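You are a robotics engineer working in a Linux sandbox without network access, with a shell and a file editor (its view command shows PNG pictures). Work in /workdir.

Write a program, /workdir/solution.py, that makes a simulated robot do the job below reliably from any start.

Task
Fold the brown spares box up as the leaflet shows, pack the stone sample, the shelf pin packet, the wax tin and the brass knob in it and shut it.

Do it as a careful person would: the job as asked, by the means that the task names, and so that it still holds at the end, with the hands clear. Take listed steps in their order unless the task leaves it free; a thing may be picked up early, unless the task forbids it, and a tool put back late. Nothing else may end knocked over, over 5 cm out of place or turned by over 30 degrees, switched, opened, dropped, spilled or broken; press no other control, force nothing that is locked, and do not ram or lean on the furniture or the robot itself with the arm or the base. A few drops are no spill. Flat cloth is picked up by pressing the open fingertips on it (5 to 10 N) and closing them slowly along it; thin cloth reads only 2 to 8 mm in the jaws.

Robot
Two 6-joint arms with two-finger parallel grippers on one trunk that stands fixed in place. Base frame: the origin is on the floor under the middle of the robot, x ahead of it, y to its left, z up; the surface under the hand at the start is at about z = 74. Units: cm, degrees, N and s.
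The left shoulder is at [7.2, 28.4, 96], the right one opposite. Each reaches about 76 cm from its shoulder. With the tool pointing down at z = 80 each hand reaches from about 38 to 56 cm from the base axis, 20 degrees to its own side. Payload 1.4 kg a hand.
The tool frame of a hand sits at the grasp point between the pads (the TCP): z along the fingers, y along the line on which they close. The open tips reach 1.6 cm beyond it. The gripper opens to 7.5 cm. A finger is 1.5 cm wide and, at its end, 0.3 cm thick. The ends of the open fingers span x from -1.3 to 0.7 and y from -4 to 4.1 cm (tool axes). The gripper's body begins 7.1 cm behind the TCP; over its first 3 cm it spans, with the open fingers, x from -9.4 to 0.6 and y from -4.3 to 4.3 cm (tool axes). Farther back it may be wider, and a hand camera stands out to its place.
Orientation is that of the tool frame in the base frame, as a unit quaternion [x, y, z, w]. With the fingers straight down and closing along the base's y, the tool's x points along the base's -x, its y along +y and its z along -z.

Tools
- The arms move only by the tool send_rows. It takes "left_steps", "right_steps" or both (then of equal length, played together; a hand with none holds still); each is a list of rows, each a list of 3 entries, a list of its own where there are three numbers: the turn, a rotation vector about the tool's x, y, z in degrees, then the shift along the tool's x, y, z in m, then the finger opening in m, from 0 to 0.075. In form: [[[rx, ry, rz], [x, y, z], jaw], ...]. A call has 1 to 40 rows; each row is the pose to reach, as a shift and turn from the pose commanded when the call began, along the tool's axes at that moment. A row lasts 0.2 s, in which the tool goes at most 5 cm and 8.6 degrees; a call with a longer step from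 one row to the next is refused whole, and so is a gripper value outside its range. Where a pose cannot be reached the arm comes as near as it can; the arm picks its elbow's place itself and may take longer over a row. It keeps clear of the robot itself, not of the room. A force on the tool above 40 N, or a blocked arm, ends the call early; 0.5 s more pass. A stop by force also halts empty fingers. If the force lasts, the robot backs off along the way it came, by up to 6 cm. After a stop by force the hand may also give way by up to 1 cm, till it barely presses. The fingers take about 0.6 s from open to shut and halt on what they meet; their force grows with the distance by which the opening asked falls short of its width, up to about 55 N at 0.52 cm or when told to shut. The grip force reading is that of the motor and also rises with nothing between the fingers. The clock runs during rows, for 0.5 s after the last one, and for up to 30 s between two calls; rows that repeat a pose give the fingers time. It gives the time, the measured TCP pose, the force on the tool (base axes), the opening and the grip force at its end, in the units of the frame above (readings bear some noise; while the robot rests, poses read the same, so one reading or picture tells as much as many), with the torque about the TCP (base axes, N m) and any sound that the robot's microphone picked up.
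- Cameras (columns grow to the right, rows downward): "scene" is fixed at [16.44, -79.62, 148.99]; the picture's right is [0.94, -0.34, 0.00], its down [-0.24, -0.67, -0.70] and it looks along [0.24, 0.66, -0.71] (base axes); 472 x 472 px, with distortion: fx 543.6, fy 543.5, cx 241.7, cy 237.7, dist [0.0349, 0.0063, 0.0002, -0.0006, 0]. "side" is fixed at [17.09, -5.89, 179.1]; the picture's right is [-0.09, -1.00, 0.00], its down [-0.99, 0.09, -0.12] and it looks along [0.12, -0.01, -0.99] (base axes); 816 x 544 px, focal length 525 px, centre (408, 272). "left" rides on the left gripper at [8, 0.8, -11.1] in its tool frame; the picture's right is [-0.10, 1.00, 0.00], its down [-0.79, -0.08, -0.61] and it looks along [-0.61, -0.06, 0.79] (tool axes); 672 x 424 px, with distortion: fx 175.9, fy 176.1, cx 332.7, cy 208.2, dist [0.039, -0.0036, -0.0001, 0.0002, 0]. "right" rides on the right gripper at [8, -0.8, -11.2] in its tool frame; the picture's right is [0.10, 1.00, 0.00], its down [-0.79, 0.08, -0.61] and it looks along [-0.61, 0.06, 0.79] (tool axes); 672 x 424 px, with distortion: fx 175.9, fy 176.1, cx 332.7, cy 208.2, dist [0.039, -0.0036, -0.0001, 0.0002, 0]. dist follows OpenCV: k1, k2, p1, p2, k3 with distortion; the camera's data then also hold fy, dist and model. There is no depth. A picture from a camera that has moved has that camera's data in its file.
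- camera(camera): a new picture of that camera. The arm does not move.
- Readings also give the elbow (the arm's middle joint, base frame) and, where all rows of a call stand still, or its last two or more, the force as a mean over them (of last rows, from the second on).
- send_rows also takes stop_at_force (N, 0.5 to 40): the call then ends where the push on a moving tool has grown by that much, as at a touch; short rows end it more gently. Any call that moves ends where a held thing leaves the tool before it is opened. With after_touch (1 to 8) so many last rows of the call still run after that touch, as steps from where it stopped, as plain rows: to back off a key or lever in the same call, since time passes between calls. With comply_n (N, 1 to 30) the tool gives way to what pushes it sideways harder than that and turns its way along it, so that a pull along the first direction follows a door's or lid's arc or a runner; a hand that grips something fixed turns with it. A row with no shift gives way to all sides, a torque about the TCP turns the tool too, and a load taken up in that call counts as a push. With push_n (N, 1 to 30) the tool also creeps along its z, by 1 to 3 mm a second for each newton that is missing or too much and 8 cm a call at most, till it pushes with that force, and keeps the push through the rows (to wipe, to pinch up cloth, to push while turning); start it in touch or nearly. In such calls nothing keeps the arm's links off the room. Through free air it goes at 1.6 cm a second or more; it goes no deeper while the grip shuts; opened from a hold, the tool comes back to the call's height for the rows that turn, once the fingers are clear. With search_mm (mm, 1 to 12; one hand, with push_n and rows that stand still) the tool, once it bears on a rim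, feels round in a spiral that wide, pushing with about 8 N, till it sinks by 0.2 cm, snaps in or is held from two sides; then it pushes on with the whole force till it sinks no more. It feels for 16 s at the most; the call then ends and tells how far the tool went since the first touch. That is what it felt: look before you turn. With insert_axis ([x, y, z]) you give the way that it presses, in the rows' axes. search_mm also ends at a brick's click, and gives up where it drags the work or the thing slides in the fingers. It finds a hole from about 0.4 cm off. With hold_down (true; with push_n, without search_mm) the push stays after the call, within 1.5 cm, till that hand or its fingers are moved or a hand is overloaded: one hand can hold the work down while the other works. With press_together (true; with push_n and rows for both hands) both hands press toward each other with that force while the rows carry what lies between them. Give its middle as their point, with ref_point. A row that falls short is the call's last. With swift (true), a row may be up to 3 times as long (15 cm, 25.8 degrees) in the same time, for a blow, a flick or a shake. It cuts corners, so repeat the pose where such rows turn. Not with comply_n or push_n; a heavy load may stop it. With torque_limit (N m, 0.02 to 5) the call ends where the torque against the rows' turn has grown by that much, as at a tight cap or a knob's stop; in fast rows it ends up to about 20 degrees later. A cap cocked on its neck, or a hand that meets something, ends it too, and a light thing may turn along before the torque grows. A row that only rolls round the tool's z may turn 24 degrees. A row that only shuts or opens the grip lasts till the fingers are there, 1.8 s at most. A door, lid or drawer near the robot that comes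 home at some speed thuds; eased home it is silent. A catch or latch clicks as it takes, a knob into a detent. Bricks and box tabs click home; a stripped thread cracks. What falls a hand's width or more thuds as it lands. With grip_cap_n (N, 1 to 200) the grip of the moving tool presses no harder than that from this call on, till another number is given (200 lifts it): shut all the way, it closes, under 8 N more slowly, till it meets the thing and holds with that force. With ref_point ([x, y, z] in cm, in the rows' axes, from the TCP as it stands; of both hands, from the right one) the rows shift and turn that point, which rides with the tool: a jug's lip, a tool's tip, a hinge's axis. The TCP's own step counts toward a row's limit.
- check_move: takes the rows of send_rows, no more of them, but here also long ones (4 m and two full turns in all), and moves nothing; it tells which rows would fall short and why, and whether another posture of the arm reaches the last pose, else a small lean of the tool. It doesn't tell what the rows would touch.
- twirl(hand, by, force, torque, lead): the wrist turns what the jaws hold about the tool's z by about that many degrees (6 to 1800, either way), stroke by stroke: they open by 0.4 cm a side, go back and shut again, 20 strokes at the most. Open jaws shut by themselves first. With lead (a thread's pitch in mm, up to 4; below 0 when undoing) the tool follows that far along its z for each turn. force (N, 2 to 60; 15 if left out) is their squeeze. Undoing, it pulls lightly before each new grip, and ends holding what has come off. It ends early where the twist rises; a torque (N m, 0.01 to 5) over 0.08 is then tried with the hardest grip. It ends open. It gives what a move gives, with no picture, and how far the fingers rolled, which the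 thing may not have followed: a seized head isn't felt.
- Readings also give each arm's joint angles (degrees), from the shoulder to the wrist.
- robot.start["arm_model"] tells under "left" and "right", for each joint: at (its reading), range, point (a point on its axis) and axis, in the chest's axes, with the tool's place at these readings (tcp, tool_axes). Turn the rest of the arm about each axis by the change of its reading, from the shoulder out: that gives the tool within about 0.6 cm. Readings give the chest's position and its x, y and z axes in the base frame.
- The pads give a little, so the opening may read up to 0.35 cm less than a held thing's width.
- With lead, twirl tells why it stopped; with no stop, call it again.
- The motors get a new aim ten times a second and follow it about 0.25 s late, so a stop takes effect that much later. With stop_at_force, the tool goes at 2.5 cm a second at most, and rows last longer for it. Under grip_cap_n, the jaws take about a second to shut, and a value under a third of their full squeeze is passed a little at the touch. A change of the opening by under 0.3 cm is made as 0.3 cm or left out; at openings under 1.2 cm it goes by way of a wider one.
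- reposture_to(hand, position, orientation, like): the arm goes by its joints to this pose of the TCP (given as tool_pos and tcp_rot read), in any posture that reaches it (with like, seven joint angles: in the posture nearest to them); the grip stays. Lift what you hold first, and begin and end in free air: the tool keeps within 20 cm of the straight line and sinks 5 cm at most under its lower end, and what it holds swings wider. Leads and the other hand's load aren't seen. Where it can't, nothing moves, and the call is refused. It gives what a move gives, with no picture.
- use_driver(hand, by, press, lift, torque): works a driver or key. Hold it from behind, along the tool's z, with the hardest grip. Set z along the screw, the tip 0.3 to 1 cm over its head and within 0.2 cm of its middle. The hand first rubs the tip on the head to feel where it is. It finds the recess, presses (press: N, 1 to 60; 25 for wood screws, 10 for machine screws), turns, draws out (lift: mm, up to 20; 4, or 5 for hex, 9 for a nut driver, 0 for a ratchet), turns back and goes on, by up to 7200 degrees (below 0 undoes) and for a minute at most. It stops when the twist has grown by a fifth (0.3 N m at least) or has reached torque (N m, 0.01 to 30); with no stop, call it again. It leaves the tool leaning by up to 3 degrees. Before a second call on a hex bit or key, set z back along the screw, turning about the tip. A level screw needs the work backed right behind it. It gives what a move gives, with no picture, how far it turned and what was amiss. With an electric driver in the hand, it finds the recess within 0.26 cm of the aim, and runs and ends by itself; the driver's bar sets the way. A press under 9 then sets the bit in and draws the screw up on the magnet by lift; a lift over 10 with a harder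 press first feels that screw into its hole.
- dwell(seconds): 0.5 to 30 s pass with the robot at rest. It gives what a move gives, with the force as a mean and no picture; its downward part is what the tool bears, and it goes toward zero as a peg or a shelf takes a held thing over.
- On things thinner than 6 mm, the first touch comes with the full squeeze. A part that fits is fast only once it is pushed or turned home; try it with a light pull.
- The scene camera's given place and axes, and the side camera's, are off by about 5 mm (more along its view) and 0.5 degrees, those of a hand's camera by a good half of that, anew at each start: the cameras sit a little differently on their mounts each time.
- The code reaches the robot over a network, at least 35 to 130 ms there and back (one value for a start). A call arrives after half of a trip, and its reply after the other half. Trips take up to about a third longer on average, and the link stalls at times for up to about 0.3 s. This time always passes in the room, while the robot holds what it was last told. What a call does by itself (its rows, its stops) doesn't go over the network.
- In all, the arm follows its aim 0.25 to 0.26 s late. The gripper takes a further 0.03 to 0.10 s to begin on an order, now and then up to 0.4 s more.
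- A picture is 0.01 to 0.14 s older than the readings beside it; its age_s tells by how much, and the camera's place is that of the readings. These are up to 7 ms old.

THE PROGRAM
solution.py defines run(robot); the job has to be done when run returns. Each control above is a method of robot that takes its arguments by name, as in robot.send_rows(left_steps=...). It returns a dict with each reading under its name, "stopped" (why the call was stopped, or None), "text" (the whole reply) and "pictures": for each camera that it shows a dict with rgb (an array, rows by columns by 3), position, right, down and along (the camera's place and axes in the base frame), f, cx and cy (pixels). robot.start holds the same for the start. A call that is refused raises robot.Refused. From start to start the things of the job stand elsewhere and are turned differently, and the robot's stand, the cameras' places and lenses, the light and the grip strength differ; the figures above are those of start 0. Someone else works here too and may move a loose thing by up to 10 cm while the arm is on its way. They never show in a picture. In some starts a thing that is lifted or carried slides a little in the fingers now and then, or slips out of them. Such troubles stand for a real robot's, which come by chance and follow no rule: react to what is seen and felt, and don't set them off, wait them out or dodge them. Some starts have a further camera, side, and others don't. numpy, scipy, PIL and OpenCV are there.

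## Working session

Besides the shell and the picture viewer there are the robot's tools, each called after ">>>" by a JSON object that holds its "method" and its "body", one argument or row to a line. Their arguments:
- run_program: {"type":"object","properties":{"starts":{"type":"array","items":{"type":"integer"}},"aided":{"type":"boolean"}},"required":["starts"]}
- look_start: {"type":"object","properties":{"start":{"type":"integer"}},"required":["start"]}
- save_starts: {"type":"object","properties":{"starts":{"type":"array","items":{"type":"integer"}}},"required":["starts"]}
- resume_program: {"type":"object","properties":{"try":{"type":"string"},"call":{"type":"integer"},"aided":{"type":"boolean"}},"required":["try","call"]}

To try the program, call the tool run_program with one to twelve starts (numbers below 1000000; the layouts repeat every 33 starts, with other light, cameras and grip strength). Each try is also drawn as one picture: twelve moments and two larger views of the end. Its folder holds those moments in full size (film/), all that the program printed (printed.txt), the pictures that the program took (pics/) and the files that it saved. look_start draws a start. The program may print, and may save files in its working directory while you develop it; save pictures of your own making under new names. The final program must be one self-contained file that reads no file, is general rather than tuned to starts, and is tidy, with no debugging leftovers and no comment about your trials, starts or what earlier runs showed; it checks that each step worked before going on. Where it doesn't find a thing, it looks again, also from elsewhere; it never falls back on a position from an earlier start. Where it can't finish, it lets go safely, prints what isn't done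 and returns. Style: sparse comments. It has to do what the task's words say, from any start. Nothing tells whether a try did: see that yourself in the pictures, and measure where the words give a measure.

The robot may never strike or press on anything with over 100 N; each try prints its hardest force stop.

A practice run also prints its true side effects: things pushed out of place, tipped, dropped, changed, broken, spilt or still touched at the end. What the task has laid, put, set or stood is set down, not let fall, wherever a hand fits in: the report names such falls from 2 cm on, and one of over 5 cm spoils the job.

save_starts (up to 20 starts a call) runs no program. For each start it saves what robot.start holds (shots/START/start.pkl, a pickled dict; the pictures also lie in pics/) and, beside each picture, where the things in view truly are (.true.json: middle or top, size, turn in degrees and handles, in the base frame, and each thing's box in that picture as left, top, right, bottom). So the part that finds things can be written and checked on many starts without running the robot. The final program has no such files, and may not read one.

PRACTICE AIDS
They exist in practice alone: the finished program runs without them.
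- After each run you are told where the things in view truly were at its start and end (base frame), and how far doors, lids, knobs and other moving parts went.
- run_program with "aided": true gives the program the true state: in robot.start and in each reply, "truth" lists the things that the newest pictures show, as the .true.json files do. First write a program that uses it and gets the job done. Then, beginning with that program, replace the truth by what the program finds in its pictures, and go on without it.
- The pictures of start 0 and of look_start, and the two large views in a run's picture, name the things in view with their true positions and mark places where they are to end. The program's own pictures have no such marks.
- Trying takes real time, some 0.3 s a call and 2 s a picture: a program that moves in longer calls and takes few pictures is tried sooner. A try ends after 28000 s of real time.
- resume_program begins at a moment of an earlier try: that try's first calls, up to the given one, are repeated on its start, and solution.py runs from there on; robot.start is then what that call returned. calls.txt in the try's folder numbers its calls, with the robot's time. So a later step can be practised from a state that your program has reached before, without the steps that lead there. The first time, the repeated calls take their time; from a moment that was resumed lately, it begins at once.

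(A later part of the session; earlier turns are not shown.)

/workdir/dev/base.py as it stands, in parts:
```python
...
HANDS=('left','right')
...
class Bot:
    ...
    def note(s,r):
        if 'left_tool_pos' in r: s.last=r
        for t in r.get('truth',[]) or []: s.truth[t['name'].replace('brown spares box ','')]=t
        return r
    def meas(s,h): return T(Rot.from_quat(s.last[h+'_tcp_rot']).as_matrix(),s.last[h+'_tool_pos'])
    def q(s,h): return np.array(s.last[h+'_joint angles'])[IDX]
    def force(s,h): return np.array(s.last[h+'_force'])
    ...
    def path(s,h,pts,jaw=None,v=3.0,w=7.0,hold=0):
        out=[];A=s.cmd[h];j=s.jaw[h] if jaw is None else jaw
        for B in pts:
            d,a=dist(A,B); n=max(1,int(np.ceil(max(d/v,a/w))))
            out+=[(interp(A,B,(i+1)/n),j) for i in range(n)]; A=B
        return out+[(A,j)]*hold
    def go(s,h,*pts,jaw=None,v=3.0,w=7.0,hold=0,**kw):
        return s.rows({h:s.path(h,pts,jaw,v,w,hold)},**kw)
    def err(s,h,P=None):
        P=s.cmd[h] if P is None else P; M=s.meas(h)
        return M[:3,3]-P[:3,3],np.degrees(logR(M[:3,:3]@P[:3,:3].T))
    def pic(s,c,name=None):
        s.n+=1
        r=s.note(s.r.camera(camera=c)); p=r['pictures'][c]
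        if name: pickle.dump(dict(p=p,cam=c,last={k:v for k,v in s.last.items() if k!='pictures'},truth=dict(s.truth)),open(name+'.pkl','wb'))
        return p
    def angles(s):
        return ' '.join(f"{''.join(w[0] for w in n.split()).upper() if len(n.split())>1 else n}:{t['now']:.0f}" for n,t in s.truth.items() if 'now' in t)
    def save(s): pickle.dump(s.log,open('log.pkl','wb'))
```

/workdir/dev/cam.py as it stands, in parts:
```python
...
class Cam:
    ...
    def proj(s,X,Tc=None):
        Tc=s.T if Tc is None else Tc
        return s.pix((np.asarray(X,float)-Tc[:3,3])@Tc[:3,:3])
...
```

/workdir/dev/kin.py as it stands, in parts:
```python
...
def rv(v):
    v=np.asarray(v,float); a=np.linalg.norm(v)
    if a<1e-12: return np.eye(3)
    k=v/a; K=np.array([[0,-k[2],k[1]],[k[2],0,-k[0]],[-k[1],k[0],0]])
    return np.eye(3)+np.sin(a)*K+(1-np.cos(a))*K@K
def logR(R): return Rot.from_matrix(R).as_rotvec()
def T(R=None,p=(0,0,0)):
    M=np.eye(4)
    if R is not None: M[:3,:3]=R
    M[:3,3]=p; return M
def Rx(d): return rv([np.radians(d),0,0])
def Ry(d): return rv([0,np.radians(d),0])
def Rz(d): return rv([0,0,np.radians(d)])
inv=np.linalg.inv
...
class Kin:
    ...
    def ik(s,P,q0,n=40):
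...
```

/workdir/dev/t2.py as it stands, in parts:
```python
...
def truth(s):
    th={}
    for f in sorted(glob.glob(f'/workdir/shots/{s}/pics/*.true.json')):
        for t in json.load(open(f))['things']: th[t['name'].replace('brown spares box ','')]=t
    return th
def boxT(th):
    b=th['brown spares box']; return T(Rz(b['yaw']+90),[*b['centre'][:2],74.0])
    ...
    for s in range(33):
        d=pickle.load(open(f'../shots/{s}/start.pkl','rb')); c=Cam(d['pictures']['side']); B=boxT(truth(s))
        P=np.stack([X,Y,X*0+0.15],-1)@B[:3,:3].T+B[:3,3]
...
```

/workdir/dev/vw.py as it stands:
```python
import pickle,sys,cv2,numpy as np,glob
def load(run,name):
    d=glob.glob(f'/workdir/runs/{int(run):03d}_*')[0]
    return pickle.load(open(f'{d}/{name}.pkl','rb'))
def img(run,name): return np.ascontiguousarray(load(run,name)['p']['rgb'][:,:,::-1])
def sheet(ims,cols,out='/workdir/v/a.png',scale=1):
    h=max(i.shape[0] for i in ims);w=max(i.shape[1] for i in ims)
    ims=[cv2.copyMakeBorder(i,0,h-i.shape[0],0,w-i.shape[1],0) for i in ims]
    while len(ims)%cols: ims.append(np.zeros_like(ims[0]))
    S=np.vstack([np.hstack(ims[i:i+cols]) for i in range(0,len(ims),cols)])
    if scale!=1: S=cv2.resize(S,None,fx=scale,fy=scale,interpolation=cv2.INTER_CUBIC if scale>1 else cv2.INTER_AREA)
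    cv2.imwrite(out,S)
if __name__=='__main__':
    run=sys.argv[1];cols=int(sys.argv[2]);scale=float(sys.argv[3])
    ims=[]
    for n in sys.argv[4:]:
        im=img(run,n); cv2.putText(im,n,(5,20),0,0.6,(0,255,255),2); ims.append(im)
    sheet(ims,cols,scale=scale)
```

View /workdir/v/b.png

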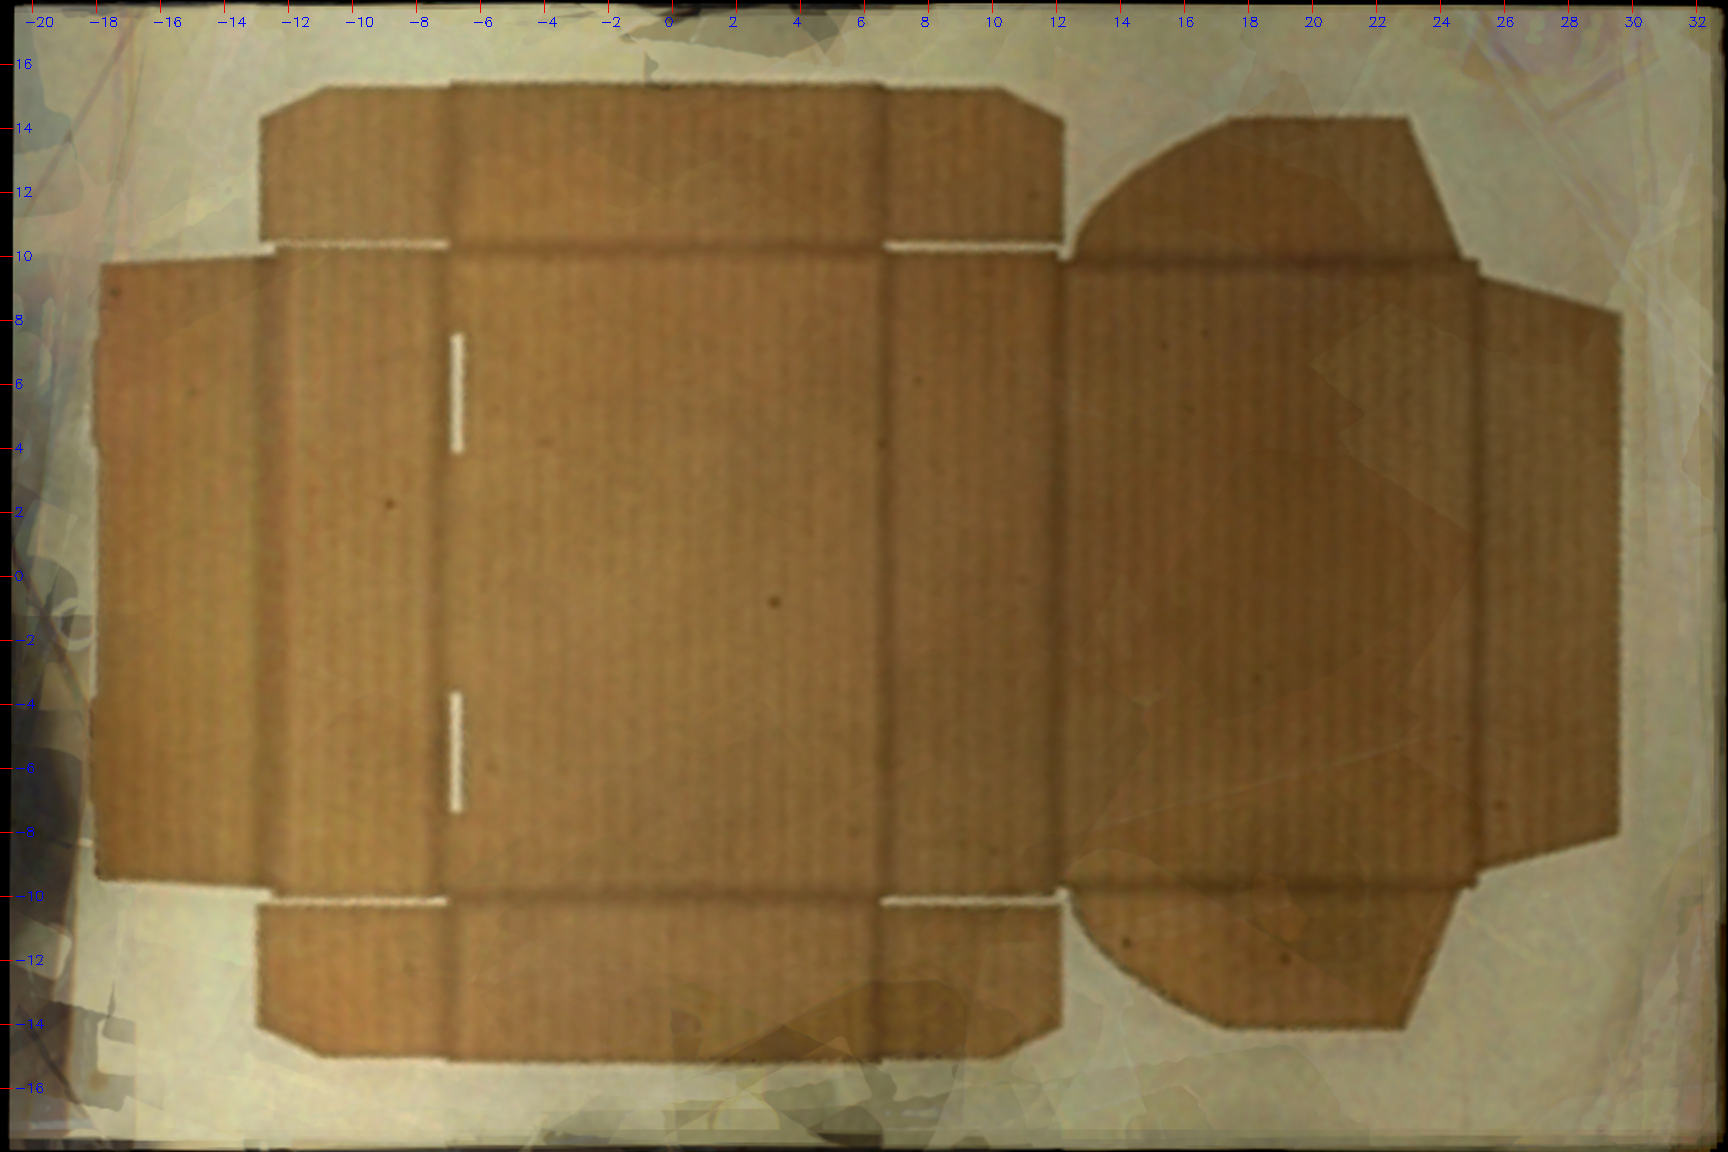

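View /workdir/v/a.png

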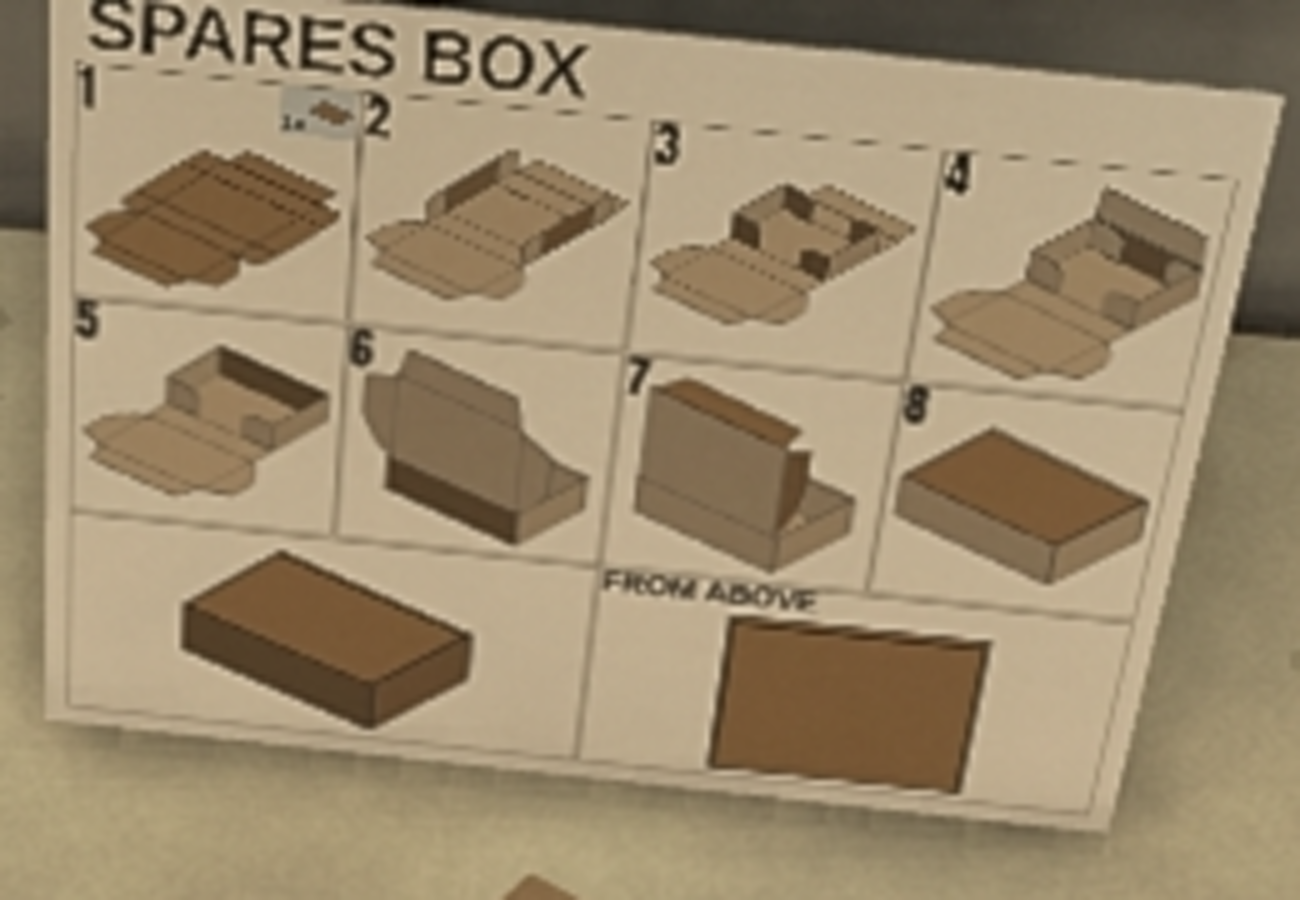

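```bash
cd /workdir; cat > dev/model.py <<'E'
import numpy as np
from kin import *
# box frame: origin under the floor's middle, X from the front wall to the lid, Y across (+Y = 'L'), Z up
TH=0.16
def mir(p): return [(x,-y) for x,y in p][::-1]
def sym(p): return list(p)+mir(p)
_side=[(-6.75,10.1),(6.75,10.1),(6.75,15.3),(-6.75,15.3)]
_fe=[(-6.75,10.4),(-6.75,15.15),(-10.7,15.15),(-12.6,14.2),(-12.6,10.4)]
_be=[(6.75,10.4),(12.45,10.4),(12.45,14.2),(10.55,15.15),(6.75,15.15)]
_wing=[(12.7,9.75),(24.85,9.75),(23.2,14.2),(17.6,14.2),(15.9,13.35),(14.4,12.35),(13.3,11.25),(12.85,10.5)]
# name: parent, outline, hinge point, hinge axis
PANELS={
 'floor':(None,sym([(6.95,10.1),(-6.95,10.1)]),None,None),
 'sL':('floor',_side,(0,10.1),(1,0)),
 'sR':('floor',mir(_side),(0,-10.1),(-1,0)),
 'feL':('sL',_fe,(-6.75,12),(0,1)),
 'feR':('sR',mir(_fe),(-6.75,-12),(0,1)),
 'beL':('sL',_be,(6.75,12),(0,-1)),
 'beR':('sR',mir(_be),(6.75,-12),(0,-1)),
 'front':('floor',sym([(-6.95,10.1),(-12.2,10.1)]),(-6.95,0),(0,1)),
 'top':('front',sym([(-12.2,9.9),(-12.7,9.9)]),(-12.2,0),(0,1)),
 'inner':('top',sym([(-12.7,9.9),(-17.7,9.6)]),(-12.7,0),(0,1)),
 'back':('floor',sym([(12.2,10.1),(6.95,10.1)]),(6.95,0),(0,-1)),
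 'lid':('back',sym([(25.4,9.75),(12.2,9.75)]),(12.2,0),(0,-1)),
 'wL':('lid',_wing,(18,9.75),(1,0)),
 'wR':('lid',mir(_wing),(18,-9.75),(-1,0)),
 'flap':('lid',sym([(29.85,8.1),(25.4,9.25)]),(25.4,0),(0,-1)),
}
def frames(ang):
    F={}
    for n,(par,_,pt,ax) in PANELS.items():
        if par is None: F[n]=np.eye(4); continue
        R=rv(np.radians(ang.get(n,0))*np.array([*ax,0.])); p=np.array([*pt,TH/2])
        F[n]=F[par]@T(R,p-R@p)
    return F
def on_hinge(a,b):
    for n,(par,poly,pt,ax) in PANELS.items():
        if par is None: continue
        nrm=np.array([ax[1],-ax[0]])
        if abs((a-pt)@nrm)<0.02 and abs((b-pt)@nrm)<0.02:
            t=np.array(poly)@ax; m=(a+b)/2@ax
            if t.min()<m<t.max(): return n
def edge_points(step=0.7):
    out=[]
    for n,(par,poly,_,_) in PANELS.items():
        P=np.array(poly,float)
        for a,b in zip(P,np.roll(P,-1,0)):
            L=np.linalg.norm(b-a); d=(b-a)/L; k=max(1,int(L/step))
            for i in range(k):
                p=a+(b-a)*(i+.5)/k
                out.append((n,p,np.array([d[1],-d[0]]),on_hinge(p-.01*d,p+.01*d)))
    return out
E
cat > dev/flatfit.py <<'E'
from model import *
from cam import *
EP=edge_points()
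def _outer():
    pts=[]
    for n,p,nr,h in EP:
        if h and (h==n or PANELS[h][0]==n): continue
        q=p+0.45*nr
        if any(cv2.pointPolygonTest(np.array(P[1],np.float32),(float(q[0]),float(q[1])),False)>=0 for P in PANELS.values()): continue
        pts.append([*p,*nr])
    return np.array(pts)
OUT=_outer()
def brown(img):
    im=cv2.GaussianBlur(img.astype(np.float32),(0,0),0.7)+3
    return np.log(im[...,0]/im[...,1])+0.3*np.log(im[...,1]/im[...,2]),im
def fit_flat(cam,B,Tc,rng=(24,16,10,6,4,3),dbg=None):
    f,im=brown(cam.img); H,W=f.shape; lum=im.mean(2)
    X=np.c_[OUT[:,:2],np.full(len(OUT),TH*0.6)]@B[:3,:3].T+B[:3,3]; N=np.c_[OUT[:,2:],0*OUT[:,0]]@B[:3,:3].T
    Tn=np.cross([0,0,1],N); T0=Tc.copy()
    for r in rng:
        u=cam.proj(X,Tc); t=cam.proj(X+0.1*Tn,Tc)-u; t/=np.linalg.norm(t,axis=1)[:,None]+1e-9
        n=np.c_[t[:,1],-t[:,0]]; n*=np.sign(((cam.proj(X+0.1*N,Tc)-u)*n).sum(1))[:,None]
        ok=(((X-Tc[:3,3])@Tc[:3,2])>1)&(u[:,0]>4)&(u[:,0]<W-4)&(u[:,1]>4)&(u[:,1]<H-4)
        k=np.arange(-r-3,r+3.01,0.5); S=(u[:,None]+k[None,:,None]*n[:,None]).astype(np.float32)
        pf=cv2.remap(f,S[...,0],S[...,1],cv2.INTER_LINEAR,borderMode=cv2.BORDER_REPLICATE); pl=cv2.remap(lum,S[...,0],S[...,1],cv2.INTER_LINEAR,borderMode=cv2.BORDER_REPLICATE)
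        g=(pf[:,:-8]-pf[:,8:])*(pl[:,8:]>pl[:,:-8]*0.95)*(pl[:,:-8]>35)*(pf[:,:-8]>0.25); kk=k[4:-4]
        g=g*np.exp(-0.5*(kk/(r*1.2))**2); j=g.argmax(1); gm=g[np.arange(len(g)),j]; ok&=gm>0.1
        w=np.clip(g-0.7*gm[:,None],0,None)*(np.abs(kk[None]-kk[j][:,None])<3); d=(w*kk).sum(1)/(w.sum(1)+1e-9)
        tgt=u+d[:,None]*n
        for it in range(4):
            u1=cam.proj(X,Tc); e=((tgt-u1)*n).sum(1)
            J=np.zeros((len(X),6))
            for i in range(6):
                dd=np.zeros(6);dd[i]=1e-3; J[:,i]=((cam.proj(X,T(rv(dd[3:])@Tc[:3,:3],Tc[:3,3]+dd[:3]))-u1)*n).sum(1)/1e-3
            w=ok/(1+(e/(r/4))**2)**2/(r/4)**2
            pr=np.r_[np.ones(3)/1.5**2,np.ones(3)/0.08**2]; x=np.r_[Tc[:3,3]-T0[:3,3],logR(Tc[:3,:3]@T0[:3,:3].T)]
            dd=np.linalg.solve((J.T*w)@J+np.diag(pr),(J.T*w)@e-pr*x); Tc=T(rv(dd[3:])@Tc[:3,:3],Tc[:3,3]+dd[:3])
    good=ok&(np.abs(e)<1.2)
    if dbg is not None:
        for p,o in zip(cam.proj(X,Tc),good):
            if abs(p).max()<2000: cv2.circle(dbg,(int(p[0]*16+8),int(p[1]*16+8)),16,(0,255,0) if o else (0,0,255),-1,cv2.LINE_AA,4)
    return Tc,good.sum(),e[good].std() if good.any() else 9
E
cat > dev/t3.py <<'E'
from flatfit import *
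from t2 import truth,boxT
import pickle,vw
np.set_printoptions(precision=2,suppress=True,linewidth=170)
def report(tag,p,last,h,B):
    c=Cam(p); im=np.ascontiguousarray(p['rgb'][:,:,::-1])
    Tc,n,sd=fit_flat(c,B,c.T,dbg=im)
    M=T(Rot.from_quat(last[h+'_tcp_rot']).as_matrix(),last[h+'_tool_pos'])
    Mt=Tc@inv(c.T)@M
    print(tag,h,n,'%.2f'%sd,'at',M[:3,3],'tcp err',Mt[:3,3]-M[:3,3],'rot err',np.degrees(logR(Mt[:3,:3]@M[:3,:3].T)),'q',last[h+'_joint angles'])
    return im
ims=[]
for n in ['leaf1','v0','v1','v9','v10','v11','g2','g1','g4']:
    d=vw.load(4,n); ims.append(report(n,d['p'],d['last'],d['cam'],boxT(truth(5))))
for s in range(1,16):
    d=pickle.load(open(f'../shots/{s}/start.pkl','rb'))
    for h in ('left','right'):
        ims.append(report(s,d['pictures'][h],d,h,boxT(truth(s))))
vw.sheet([ims[i] for i in (1,2,4,7,9,10)],2)
E
cd dev; python3 t3.py | cut -c1-125
```

```text
leaf1 left 75 0.15 at [ 55.49  13.68 101.42] tcp err [ 0.12  0.18 -0.08] rot err [-2.45  0.9   8.88] q [18.2, 54.8, 0.0, 16.5
v0 left 131 0.23 at [23.48 21.99 96.33] tcp err [ 0.68  0.19 -0.11] rot err [ 3.39 -1.24  8.44] q [19.6, 3.0, 0.0, 108.6, 80.
v1 left 152 0.28 at [21.03 22.71 86.8 ] tcp err [ 0.72  0.2  -0.12] rot err [ 3.58 -1.26  8.5 ] q [19.9, 5.3, 0.0, 129.5, 58.
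v9 left 86 0.36 at [26.47 12.91 84.97] tcp err [ 0.99  0.32 -0.29] rot err [ 3.42 -1.46  8.67] q [32.6, 24.4, 0.0, 108.9, 58.
v10 left 158 0.24 at [27.69 27.69 85.55] tcp err [ 0.58  0.08 -0.04] rot err [ 3.36 -0.64  8.64] q [5.8, 17.5, 0.0, 117.7, 57
v11 left 113 0.26 at [17.52 15.56 87.02] tcp err [ 0.88  0.35 -0.34] rot err [ 3.2  -1.71  8.43] q [38.8, 4.9, 0.0, 129.0, 57
g2 left 125 0.28 at [25.54 25.05 94.04] tcp err [ 0.67 -0.01  0.08] rot err [ 3.47 -0.83  8.56] q [11.5, 6.0, 0.0, 110.6, 75.
g1 right 199 0.28 at [34.68 -3.45 85.96] tcp err [-0.17 -0.53  0.  ] rot err [ 0.01 -0.15  0.28] q [37.2, 13.1, 0.0, 123.9, 9
g4 right 137 0.23 at [35.92  4.55 81.84] tcp err [ 0.17 -0.68 -0.15] rot err [-0.2  -0.11  0.39] q [39.9, 30.9, 0.0, 113.9, -
1 left 83 0.26 at [31.34 11.6  95.17] tcp err [-0.65  0.5   1.14] rot err [ 1.49  1.2  -1.23] q [31.6, 16.8, 0.0, 91.7, 71.0,
1 right 172 0.24 at [ 29.18 -16.36  98.39] tcp err [-0.17  0.56  0.26] rot err [ 0.32 -2.18  2.24] q [26.3, 7.4, 0.0, 95.8, 7
2 left 153 0.24 at [ 25.44   9.89 101.08] tcp err [0.07 0.67 0.55] rot err [ 0.92  1.28 -0.57] q [40.0, 8.7, 0.0, 88.2, 82.7,
2 right 165 0.30 at [ 31.48 -11.54  99.6 ] tcp err [ 0.35 -0.38 -0.21] rot err [ 0.34  2.02 -2.36] q [31.8, 17.3, 0.0, 80.8, 
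3 left 63 0.44 at [35.11 28.34 95.14] tcp err [ 3.12 -0.42  0.59] rot err [-1.87  3.75 -6.7 ] q [3.2, 13.7, 0.0, 95.7, 70.2, 
3 right 174 0.23 at [31.91 -9.73 95.15] tcp err [ 0.13 -0.55 -0.  ] rot err [-2.5   0.82 -5.57] q [33.6, 20.3, 0.0, 87.0, 72.
4 left 141 0.24 at [30.86 12.75 95.12] tcp err [ 0.45  0.48 -0.6 ] rot err [ 3.    0.14 -2.26] q [30.3, 14.7, 0.0, 94.5, 70.4
4 right 154 0.17 at [ 30.83 -12.46  99.8 ] tcp err [-0.71  1.56  0.34] rot err [ 3.45 -6.26 -1.89] q [30.8, 15.6, 0.0, 82.8, 
5 left 155 0.21 at [32.73 27.32 95.1 ] tcp err [ 0.52  0.21 -0.02] rot err [1.15 0.09 9.11] q [5.2, 8.7, 0.0, 101.7, 69.1, 90
5 right 172 0.27 at [32.35 -8.35 95.19] tcp err [-0.21  0.34  0.34] rot err [-0.   -0.87  0.39] q [35.0, 22.7, 0.0, 83.6, 73.
6 left 187 0.26 at [ 29.91  14.97 101.5 ] tcp err [-0.08  0.6   0.46] rot err [ 1.46  0.42 -4.  ] q [27.8, 10.7, 0.0, 84.9, 8
6 right 177 0.27 at [ 30.96 -12.62  99.5 ] tcp err [-0.24 -0.19  0.9 ] rot err [-0.17  1.48  1.63] q [30.5, 15.0, 0.0, 84.2, 
7 left 161 0.28 at [31.49 11.23 95.17] tcp err [-0.48  0.61  0.82] rot err [2.09 0.07 1.79] q [32.0, 17.6, 0.0, 90.6, 71.4, 8
7 right 150 0.26 at [ 24.88 -47.66  99.11] tcp err [ 0.14 -0.37  0.44] rot err [-1.08 -1.05  3.01] q [-37.0, 4.3, 0.0, 97.7, 
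8 left 150 0.29 at [ 30.46  13.8  101.47] tcp err [-0.06  0.57  0.11] rot err [1.13 2.56 1.57] q [29.2, 13.1, 0.0, 82.0, 84.5
8 right 145 0.20 at [ 31.24 -11.86  95.18] tcp err [ 0.82 -0.03 -0.44] rot err [-0.69 -0.74  3.41] q [31.3, 16.4, 0.0, 92.2, 
9 left 20 0.29 at [34.54 19.23 97.18] tcp err [0.   0.38 0.77] rot err [ 0.3   0.06 -2.03] q [18.0, 16.0, 0.0, 88.1, 75.5, 89
9 right 10 0.45 at [ 27.76 -43.96 100.1 ] tcp err [-0.75 -0.28 -0.56] rot err [-3.52  2.92  2.57] q [-27.9, 5.8, 0.0, 93.8, 8
10 left 158 0.26 at [30.77 13.09 97.51] tcp err [ 0.17  0.22 -0.05] rot err [-0.61  1.85  1.94] q [30.0, 13.8, 0.0, 90.1, 75.
10 right 164 0.24 at [32.5  -7.85 95.17] tcp err [ 0.16 -0.46 -0.63] rot err [ 0.77  1.27 -0.19] q [35.6, 23.8, 0.0, 82.1, 73
11 left 138 0.29 at [35.   49.46 95.1 ] tcp err [ 0.48  0.23 -0.07] rot err [-0.96 -0.61 -2.57] q [-30.1, 25.3, 0.0, 80.1, 74
11 right 8 0.30 at [ 30.41 -55.63  95.24] tcp err [ 0.66 -0.77  0.39] rot err [-0.18 -3.1  -2.88] q [-41.6, 25.0, 0.0, 80.2, 
12 left 174 0.24 at [35.6  17.42 95.15] tcp err [0.19 0.4  0.4 ] rot err [ 3.34 -0.22  0.36] q [20.5, 19.8, 0.0, 87.7, 72.2, 
12 right 171 0.25 at [ 26.26  -8.1  100.09] tcp err [-0.28  0.45  0.12] rot err [ 0.57 -2.86  2.79] q [41.8, 12.5, 0.0, 85.9,
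13 left 191 0.24 at [32.44 22.73 95.21] tcp err [-0.02  0.5  -0.24] rot err [-0.22  3.38  0.36] q [13.4, 9.8, 0.0, 100.3, 69.
13 right 178 0.20 at [27.15 -4.17 95.22] tcp err [-0.56 -0.04  0.02] rot err [ 0.16 -0.57  0.86] q [45.5, 20.0, 0.0, 87.3, 72
14 left 174 0.26 at [ 28.16  27.86 101.58] tcp err [0.48 0.13 0.14] rot err [-0.03 -1.32 -2.25] q [4.7, -1.1, 0.0, 97.5, 83.2
14 right 167 0.28 at [27.03 -5.22 95.09] tcp err [-0.19  0.86 -0.23] rot err [ 3.35 -2.1   2.97] q [44.5, 18.1, 0.0, 90.0, 71
15 left 106 0.39 at [31.86 10.07 95.19] tcp err [-0.34  0.49  0.46] rot err [1.26 0.83 1.27] q [33.2, 19.6, 0.0, 87.9, 72.0, 
15 right 174 0.25 at [ 37.62 -20.26  95.14] tcp err [-0.12  0.2   0.4 ] rot err [ 0.85 -2.53 -3.22] q [15.0, 22.2, 0.0, 84.5,
```

View /workdir/v/a.png

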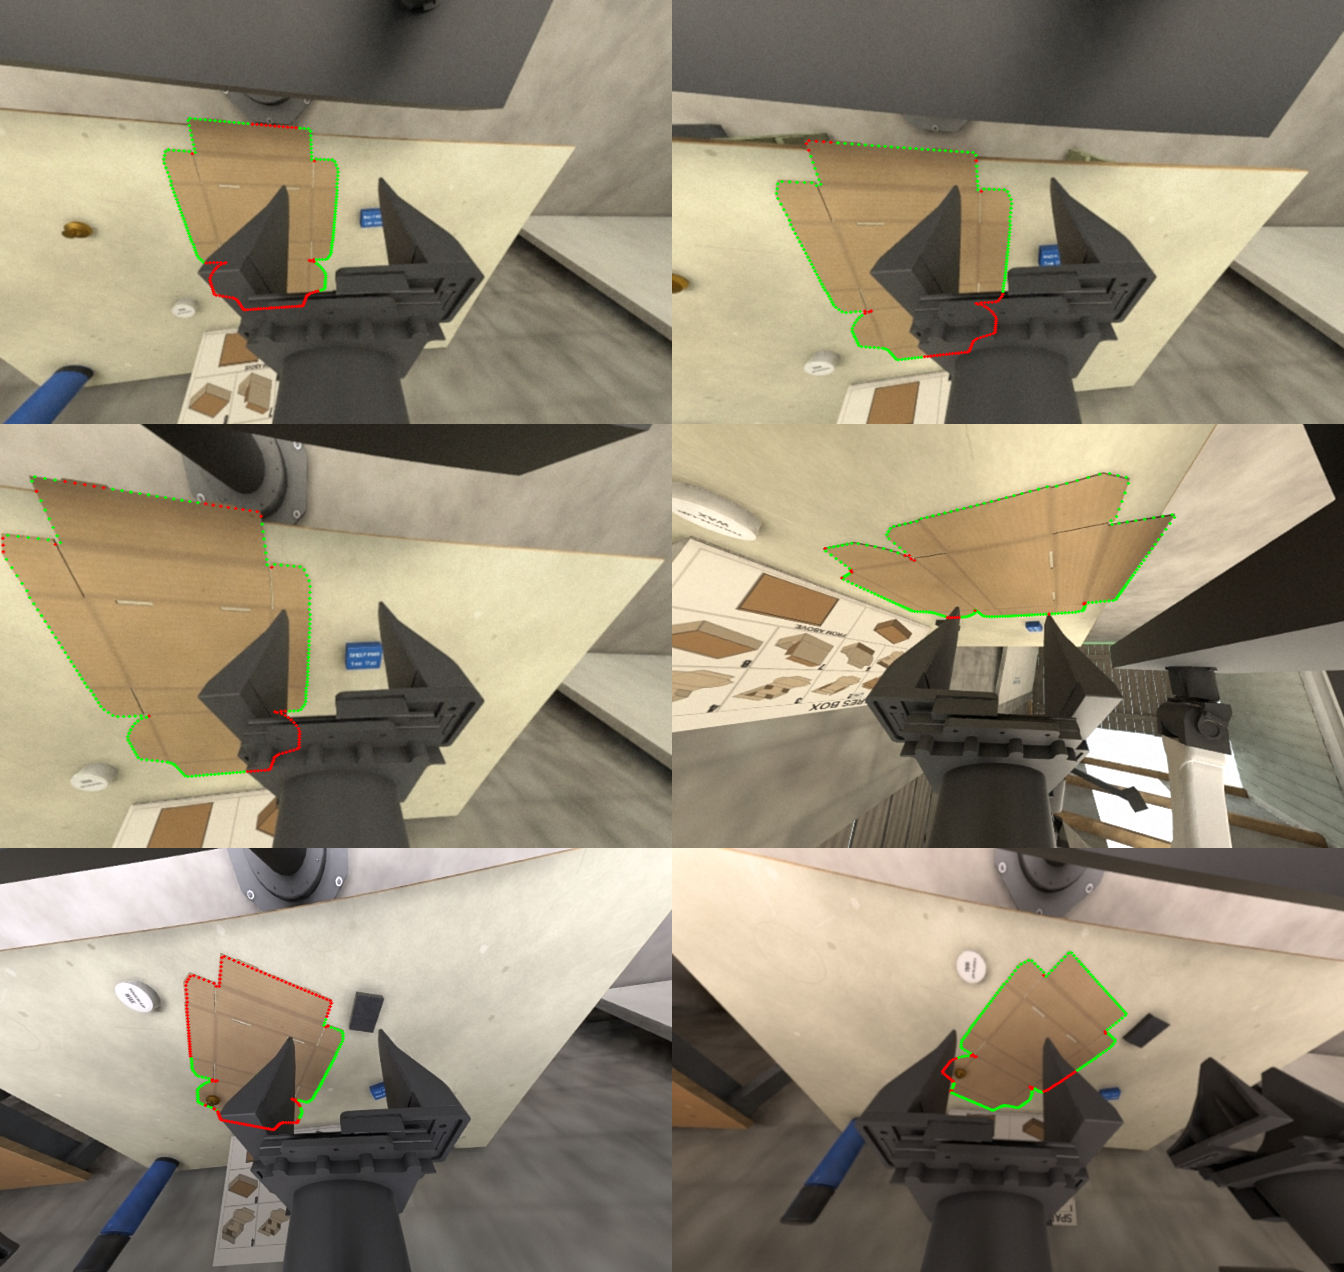

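```bash
cd /workdir; cat > dev/aid.py <<'E'
from base import *
from flatfit import *
class Aid(Bot):
    def __init__(s,robot):
        Bot.__init__(s,robot); s.E={h:np.eye(4) for h in HANDS}; s.B=None
        if os.path.exists(os.environ.get('ST','/nonexistent')): pass
    def boxT(s):
        t=s.truth['brown spares box']; yaw=t['yaw']+90
        return T(Rz(yaw),[*t['centre'][:2],74.0])
    def calib(s,h,name=None):
        p=s.pic(h,name); c=Cam(p); M=s.meas(h); Tc0=M@s.E[h]@inv(M)@c.T
        Tc,n,sd=fit_flat(c,s.boxT(),Tc0)
        Mt=Tc@inv(c.T)@M; s.E[h]=inv(M)@Mt
        print('calib',h,n,'%.2f'%sd,s.E[h][:3,3],np.degrees(logR(s.E[h][:3,:3])))
    def true(s,h): return s.meas(h)@s.E[h]
    def tip(s,h): return (inv(s.B)@s.true(h)@[0,0,1.6,1])[:3]
    def W(s,h,R,p):
        return s.B@T(R,p)@T(None,[0,0,-1.6])@inv(s.E[h])
    def chk(s,h,P):
        q,e=s.kin[h].ik(P,s.q(h))
        if e>0.05: print('UNREACH',h,P[:3,3],q,e)
        return e<0.05
    def mv(s,h,R,*ps,**kw):
        Ps=[s.W(h,R,p) for p in ps]
        if not all(s.chk(h,P) for P in Ps): raise SystemExit
        return s.go(h,*Ps,**kw)
    def rep(s,h,tag=''):
        t=s.truth['brown spares box']
        print(tag,h[0],'tip',s.tip(h),'err',s.B[:3,:3].T@s.err(h)[0],'F',s.B[:3,:3].T@s.force(h),t['centre'],t['yaw'],t['tilt'],'|',' '.join(a for a in s.angles().split() if not a.endswith(':0') and not a.endswith(':-0')))
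    def state(s,name): pickle.dump(dict(cmd=s.cmd,jaw=s.jaw,E=s.E,B=s.B,n=s.n),open(name+'.st','wb')); print('state',name,'call',s.n)
    def restore(s,run,name):
        import glob
        s.__dict__.update(pickle.load(open(glob.glob(f'/workdir/runs/{run:03d}_*')[0]+f'/{name}.st','rb')))
DOWN=Ry(180)
E
cat > dev/exp.py <<'E'
from aid import *
def run(robot):
    b=Aid(robot); b.B=b.boxT()
    b.go('right',T(DOWN,[35,-20,90]),jaw=0); b.go('left',T(DOWN,[35,15,90]),jaw=0)
    b.calib('left');b.calib('right')
    RL=Rx(-15)@DOWN; RR=Rx(25)@DOWN
    b.mv('left',RL,[-1,3,8]); b.mv('right',RR,[0,-16.5,8])
    b.calib('left');b.calib('right')
    for z in (3,2,1,0.5,0,-0.5,-1,-1.5): b.mv('left',RL,[-1,3,z]); b.rep('left',z)
    for z in (3,2,1,0.5,0,-0.3): b.mv('right',RR,[0,-16.5,z]); b.rep('right',z)
    b.pic('right','a');b.pic('scene','b')
    b.state('s1')
    for y in (-16,-15.5,-15,-14.5,-14): b.mv('right',RR,[0,y,-0.3]); b.rep('right',y)
    b.pic('right','c')
    for a in (5,10,20,30,45,60,75,90,105,120,135,150):
        r=4.0; p=[0,-10.1-r*np.cos(np.radians(a)),r*np.sin(np.radians(a))]
        b.mv('right',RR,p); b.rep('right',a)
        if a in (20,60,120): b.pic('right',f'd{a}')
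    b.mv('right',RR,[0,-14,4],[0,-18,6]); b.rep('right','rel')
    for i in range(3): b.note(robot.dwell(seconds=5)); b.pic('left','e'); b.rep('right','wait')
    b.save()
E
```

```text
(no output)
```

>>> {"method": "run_program", "body": {
  "starts": [23],
  "aided": true
}}

```text
start 23: the program ran to its end; ended at 50 s after 52 calls; force stops 0; side effects: spares is still touched; picture: runs/005_start23/film.png
truly, at the start (base frame, cm): brown spares box middle [39.1, 3.3, 74.1], turned -87.0 degrees; stone sample middle [30.2, 27.3, 74.9], turned 141.0 degrees; brown spares box inside top [39.2, 3.3, 74.2], turned -87.0 degrees; shelf pin packet middle [42.7, 30.9, 74.9], turned -20.0 degrees; wax tin middle [51.6, -18.9, 74.9], turned -76.0 degrees; brass knob middle [42.5, -22.5, 75.0], turned 91.0 degrees; brown spares box left side middle [38.5, 16.0, 74.1], turned to 0.0 degrees (shut 90.0, open 0.0); brown spares box left front ear middle [28.9, 15.5, 74.1], turned to -0.0 degrees (shut 90.0, open 0.0); brown spares box left back ear middle [48.0, 16.4, 74.1], turned to 0.0 degrees (shut 90.0, open 0.0); brown spares box front wall middle [29.5, 2.9, 74.1], turned to -0.0 degrees (shut 90.0, open 0.0); brown spares box wall top middle [26.7, 2.7, 74.1], turned to -0.0 degrees (shut 90.0, open 0.0); brown spares box back wall middle [48.7, 3.7, 74.1], turned to -0.0 degrees (shut 90.0, open 0.0); brown spares box inner wall middle [23.9, 2.6, 74.1], turned to -0.0 degrees (shut 90.0, open 0.0); brown spares box left lid wing middle [57.7, 15.9, 74.1], turned to 0.0 degrees (shut 90.0, open 0.0); brown spares box lid middle [57.9, 4.1, 74.1], turned to 0.0 degrees (shut 90.0, open 0.0); brown spares box right side middle [39.7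, -9.4, 74.1], turned to 0.0 degrees (shut 90.0, open 0.0)
truly, at the end (base frame, cm): brown spares box middle [39.1, 3.1, 74.1], turned -88.0 degrees; stone sample middle [30.2, 27.3, 74.9], turned 141.0 degrees; brown spares box inside top [39.2, 3.1, 74.2], turned -88.0 degrees; shelf pin packet middle [42.7, 30.9, 74.9], turned -20.0 degrees; wax tin middle [51.6, -18.9, 74.9], turned -76.0 degrees; brass knob middle [42.5, -22.5, 75.0], turned 91.0 degrees; brown spares box right side middle [39.6, -9.6, 74.1], turned to 0.1 degrees (shut 90.0, open 0.0); brown spares box left side middle [38.5, 15.8, 74.1], turned to 0.0 degrees (shut 90.0, open 0.0); brown spares box front wall middle [29.5, 2.7, 74.1], turned to -0.0 degrees (shut 90.0, open 0.0); brown spares box back wall middle [48.6, 3.5, 74.1], turned to 0.0 degrees (shut 90.0, open 0.0); brown spares box wall top middle [26.7, 2.6, 74.1], turned to -0.0 degrees (shut 90.0, open 0.0); brown spares box right back ear middle [49.0, -9.2, 74.1], turned to 0.0 degrees (shut 90.0, open 0.0); brown spares box left front ear middle [28.9, 15.4, 74.1], turned to -0.0 degrees (shut 90.0, open 0.0); brown spares box right front ear middle [29.9, -9.9, 74.1], turned to 0.0 degrees (shut 90.0, open 0.0); brown spares box left back ear middle [48.0, 16.2, 74.1], turned to 0.0 degrees (shut 90.0, open 0.0); brown spares box inner wall middle [23.9, 2.5, 74.1], turned to -0.0 degrees (shut 90.0, open 0.0)
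truly, parts that move: brown spares box left side turns from 90 (shut) to 0 (open) degrees: 0 at the start, 0 to 0 on the way, 0 at the end; brown spares box left front ear turns from 90 (shut) to 0 (open) degrees: -0 at the start, -0 to -0 on the way, -0 at the end; brown spares box left back ear turns from 90 (shut) to 0 (open) degrees: 0 at the start, 0 to 0 on the way, 0 at the end; brown spares box front wall turns from 90 (shut) to 0 (open) degrees: -0 at the start, -0 to -0 on the way, -0 at the end; brown spares box wall top turns from 90 (shut) to 0 (open) degrees: -0 at the start, -0 to -0 on the way, -0 at the end; brown spares box back wall turns from 90 (shut) to 0 (open) degrees: -0 at the start, -0 to -0 on the way, 0 at the end; brown spares box inner wall turns from 90 (shut) to 0 (open) degrees: -0 at the start, -0 to -0 on the way, -0 at the end; brown spares box left lid wing turns from 90 (shut) to 0 (open) degrees: 0 at the start, 0 to 0 on the way, 0 at the end
.0 0 | 
0 r tip [ -0.04 -16.58   0.11] err [-0.03 -0.07  0.11] F [-1.38  0.37  0.6 ] [39.1, 3.3, 74.1] -87.0 0 | 
-0.3 r tip [ -0.07 -16.47   0.01] err [-0.06  0.03  0.31] F [-1.48 -1.52  5.5 ] [39.1, 3.3, 74.1] -87.0 0 | 
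state s1 call 24
-16 r tip [ -0.15 -16.3    0.  ] err [-0.13 -0.31  0.3 ] F [-1.78 -5.31  8.8 ] [39.1, 3.3, 74.1] -87.0 0 | 
-15.5 r tip [ -0.18 -16.21  -0.  ] err [-0.16 -0.68  0.29] F [-0.87 -8.87 14.6 ] [39.1, 3.3, 74.1] -88.0 0 | 
-15 r tip [ -0.17 -16.13  -0.01] err [-0.16 -1.09  0.28] F [  0.47 -12.04  15.1 ] [39.1, 3.3, 74.1] -88.0 0 | 
-14.5 r tip [ -0.18 -16.04  -0.02] err [-0.16 -1.46  0.27] F [  1.09 -13.68  18.5 ] [39.1, 3.3, 74.1] -88.0 0 | 
-14 r tip [ -0.2  -15.97  -0.05] err [-0.19 -1.87  0.24] F [  1.26 -15.99  22.7 ] [39.1, 3.2, 74.1] -88.0 0 | 
5 r tip [ -0.12 -15.34   0.13] err [-0.12 -1.17 -0.23] F [ 1.03 -5.26  6.3 ] [39.1, 3.2, 74.1] -88.0 0 | 
10 r tip [ -0.1  -15.32   0.2 ] err [-0.09 -1.2  -0.5 ] F [ 1.07 -6.26  2.2 ] [39.1, 3.2, 74.1] -88.0 0 | 
20 r tip [ -0.18 -14.41   0.89] err [-0.17 -0.51 -0.48] F [-0.2  -0.09 -2.2 ] [39.1, 3.2, 74.1] -88.0 0 | 
30 r tip [  0.08 -13.9    1.61] err [ 0.08 -0.32 -0.39] F [-0.1   0.01 -2.3 ] [39.1, 3.2, 74.1] -88.0 0 | 
45 r tip [  0.16 -13.12   2.49] err [ 0.15 -0.18 -0.34] F [ 0.7  -1.84 -2.  ] [39.1, 3.2, 74.1] -88.0 0 | 
60 r tip [  0.06 -12.31   3.16] err [ 0.05 -0.2  -0.3 ] F [ 0.31  0.18 -1.3 ] [39.1, 3.2, 74.1] -88.0 0 | 
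75 r tip [  0.01 -11.23   3.57] err [ 0.01 -0.09 -0.29] F [-0.2  -0.09 -2.  ] [39.1, 3.2, 74.1] -88.0 0 | 
90 r tip [  0.06 -10.07   3.93] err [ 0.05  0.02 -0.07] F [-1.7  -0.01 -0.1 ] [39.1, 3.2, 74.1] -88.0 0 | 
105 r tip [-0.01 -9.05  3.98] err [-0.02  0.01  0.12] F [-4.58 -1.36  1.5 ] [39.1, 3.2, 74.1] -88.0 0 | 
120 r tip [-0.2  -8.19  3.59] err [-0.2  -0.09  0.13] F [-3.66 -1.11  1.1 ] [39.1, 3.2, 74.1] -88.0 0 | 
135 r tip [-0.29 -7.35  2.9 ] err [-0.28 -0.08  0.07] F [-3.37 -1.33  1.5 ] [39.1, 3.2, 74.1] -88.0 0 | 
150 r tip [-0.26 -6.78  2.15] err [-0.25 -0.14  0.15] F [-4.19 -1.58  1.6 ] [39.1, 3.2, 74.1] -88.0 0 | 
rel r tip [  0.41 -18.15   5.69] err [ 0.4  -0.14 -0.31] F [3.93 0.49 0.1 ] [39.1, 3.2, 74.1] -88.0 0 | 
wait r tip [  0.16 -18.17   5.75] err [ 0.16 -0.15 -0.25] F [ 3.09 -0.26 -2.  ] [39.1, 3.2, 74.1] -88.0 0 | 
wait r tip [  0.15 -18.17   5.77] err [ 0.15 -0.15 -0.23] F [ 2.11  0.09 -1.4 ] [39.1, 3.1, 74.1] -88.0 0 | 
wait r tip [  0.14 -18.17   5.79] err [ 0.14 -0.15 -0.21] F [ 1.51  0.22 -1.7 ] [39.1, 3.1, 74.1] -88.0 0 |
```

```bash
cd /workdir; cat $(ls -d runs/* | tail -1)/printed.txt | head -32
```

```text
calib left 145 0.27 [ 0.3  -0.53 -0.17] [ 1.8  -2.47 -2.23]
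calib right 161 0.31 [ 0.22 -0.68 -0.43] [-0.43  3.56 -0.31]
calib left 125 0.19 [ 0.23 -0.36  0.02] [ 2.11 -2.83 -1.71]
calib right 111 0.26 [ 0.27 -0.67 -0.35] [-0.45  3.57  0.99]
3 l tip [-1.2  3.3  3.2] err [-0.19  0.28  0.2 ] F [ 0.49 -0.13  0.9 ] [39.1, 3.3, 74.1] -87.0 0 | 
2 l tip [-1.    3.18  2.24] err [-0.    0.17  0.24] F [-0.18  0.41  1.7 ] [39.1, 3.3, 74.1] -87.0 0 | 
1 l tip [-1.04  3.13  1.17] err [-0.03  0.12  0.17] F [-0.54 -0.67  1.2 ] [39.1, 3.3, 74.1] -87.0 0 | 
0.5 l tip [-0.95  3.14  0.71] err [0.05 0.13 0.21] F [ 0.2  -0.01  1.5 ] [39.1, 3.3, 74.1] -87.0 0 | 
0 l tip [-0.94  3.11  0.15] err [0.05 0.1  0.15] F [-1.37  0.57  1.9 ] [39.1, 3.3, 74.1] -87.0 0 | 
-0.5 l tip [-0.97  3.07  0.01] err [0.03 0.07 0.51] F [0.73 0.46 7.3 ] [39.1, 3.3, 74.1] -87.0 0 | 
-1 l tip [-1.05  3.05 -0.11] err [-0.04  0.07  0.88] F [ 1.03  4.35 18.  ] [39.1, 3.3, 74.1] -87.0 0 | 
-1.5 l tip [-1.07  3.05 -0.16] err [-0.05  0.07  1.32] F [ 1.19  7.45 26.7 ] [39.1, 3.3, 74.1] -87.0 0 | 
3 r tip [ -0.3  -16.57   3.19] err [-0.27 -0.06  0.18] F [-0.8   0.04  1.3 ] [39.1, 3.3, 74.1] -87.0 0 | 
2 r tip [ -0.09 -16.58   2.16] err [-0.07 -0.07  0.16] F [-0.08  0.3   1.9 ] [39.1, 3.3, 74.1] -87.0 0 | 
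1 r tip [ -0.03 -16.58   1.15] err [-0.01 -0.07  0.15] F [-0.71 -0.26  2.4 ] [39.1, 3.3, 74.1] -87.0 0 | 
0.5 r tip [ -0.   -16.56   0.65] err [ 0.01 -0.04  0.15] F [-0.99  0.15  2.4 ] [39.1, 3.3, 74.1] -87.0 0 | 
0 r tip [ -0.04 -16.58   0.11] err [-0.03 -0.07  0.11] F [-1.38  0.37  0.6 ] [39.1, 3.3, 74.1] -87.0 0 | 
-0.3 r tip [ -0.07 -16.47   0.01] err [-0.06  0.03  0.31] F [-1.48 -1.52  5.5 ] [39.1, 3.3, 74.1] -87.0 0 | 
state s1 call 24
-16 r tip [ -0.15 -16.3    0.  ] err [-0.13 -0.31  0.3 ] F [-1.78 -5.31  8.8 ] [39.1, 3.3, 74.1] -87.0 0 | 
-15.5 r tip [ -0.18 -16.21  -0.  ] err [-0.16 -0.68  0.29] F [-0.87 -8.87 14.6 ] [39.1, 3.3, 74.1] -88.0 0 | 
-15 r tip [ -0.17 -16.13  -0.01] err [-0.16 -1.09  0.28] F [  0.47 -12.04  15.1 ] [39.1, 3.3, 74.1] -88.0 0 | 
-14.5 r tip [ -0.18 -16.04  -0.02] err [-0.16 -1.46  0.27] F [  1.09 -13.68  18.5 ] [39.1, 3.3, 74.1] -88.0 0 | 
-14 r tip [ -0.2  -15.97  -0.05] err [-0.19 -1.87  0.24] F [  1.26 -15.99  22.7 ] [39.1, 3.2, 74.1] -88.0 0 | 
5 r tip [ -0.12 -15.34   0.13] err [-0.12 -1.17 -0.23] F [ 1.03 -5.26  6.3 ] [39.1, 3.2, 74.1] -88.0 0 | 
10 r tip [ -0.1  -15.32   0.2 ] err [-0.09 -1.2  -0.5 ] F [ 1.07 -6.26  2.2 ] [39.1, 3.2, 74.1] -88.0 0 | 
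20 r tip [ -0.18 -14.41   0.89] err [-0.17 -0.51 -0.48] F [-0.2  -0.09 -2.2 ] [39.1, 3.2, 74.1] -88.0 0 | 
30 r tip [  0.08 -13.9    1.61] err [ 0.08 -0.32 -0.39] F [-0.1   0.01 -2.3 ] [39.1, 3.2, 74.1] -88.0 0 | 
45 r tip [  0.16 -13.12   2.49] err [ 0.15 -0.18 -0.34] F [ 0.7  -1.84 -2.  ] [39.1, 3.2, 74.1] -88.0 0 | 
60 r tip [  0.06 -12.31   3.16] err [ 0.05 -0.2  -0.3 ] F [ 0.31  0.18 -1.3 ] [39.1, 3.2, 74.1] -88.0 0 | 
75 r tip [  0.01 -11.23   3.57] err [ 0.01 -0.09 -0.29] F [-0.2  -0.09 -2.  ] [39.1, 3.2, 74.1] -88.0 0 | 
90 r tip [  0.06 -10.07   3.93] err [ 0.05  0.02 -0.07] F [-1.7  -0.01 -0.1 ] [39.1, 3.2, 74.1] -88.0 0 | 
```

```bash
cd /workdir; python3 - <<'E'
import sys; sys.path.insert(0,'dev')
import vw,cv2
ims=[cv2.resize(vw.img(5,n)[120:300,220:460],None,fx=2.5,fy=2.5,interpolation=cv2.INTER_CUBIC) for n in ('a','c','d20')]
ims.append(vw.img(5,'b')[:450])
vw.sheet(ims,2)
E
```

```text
(no output)
```

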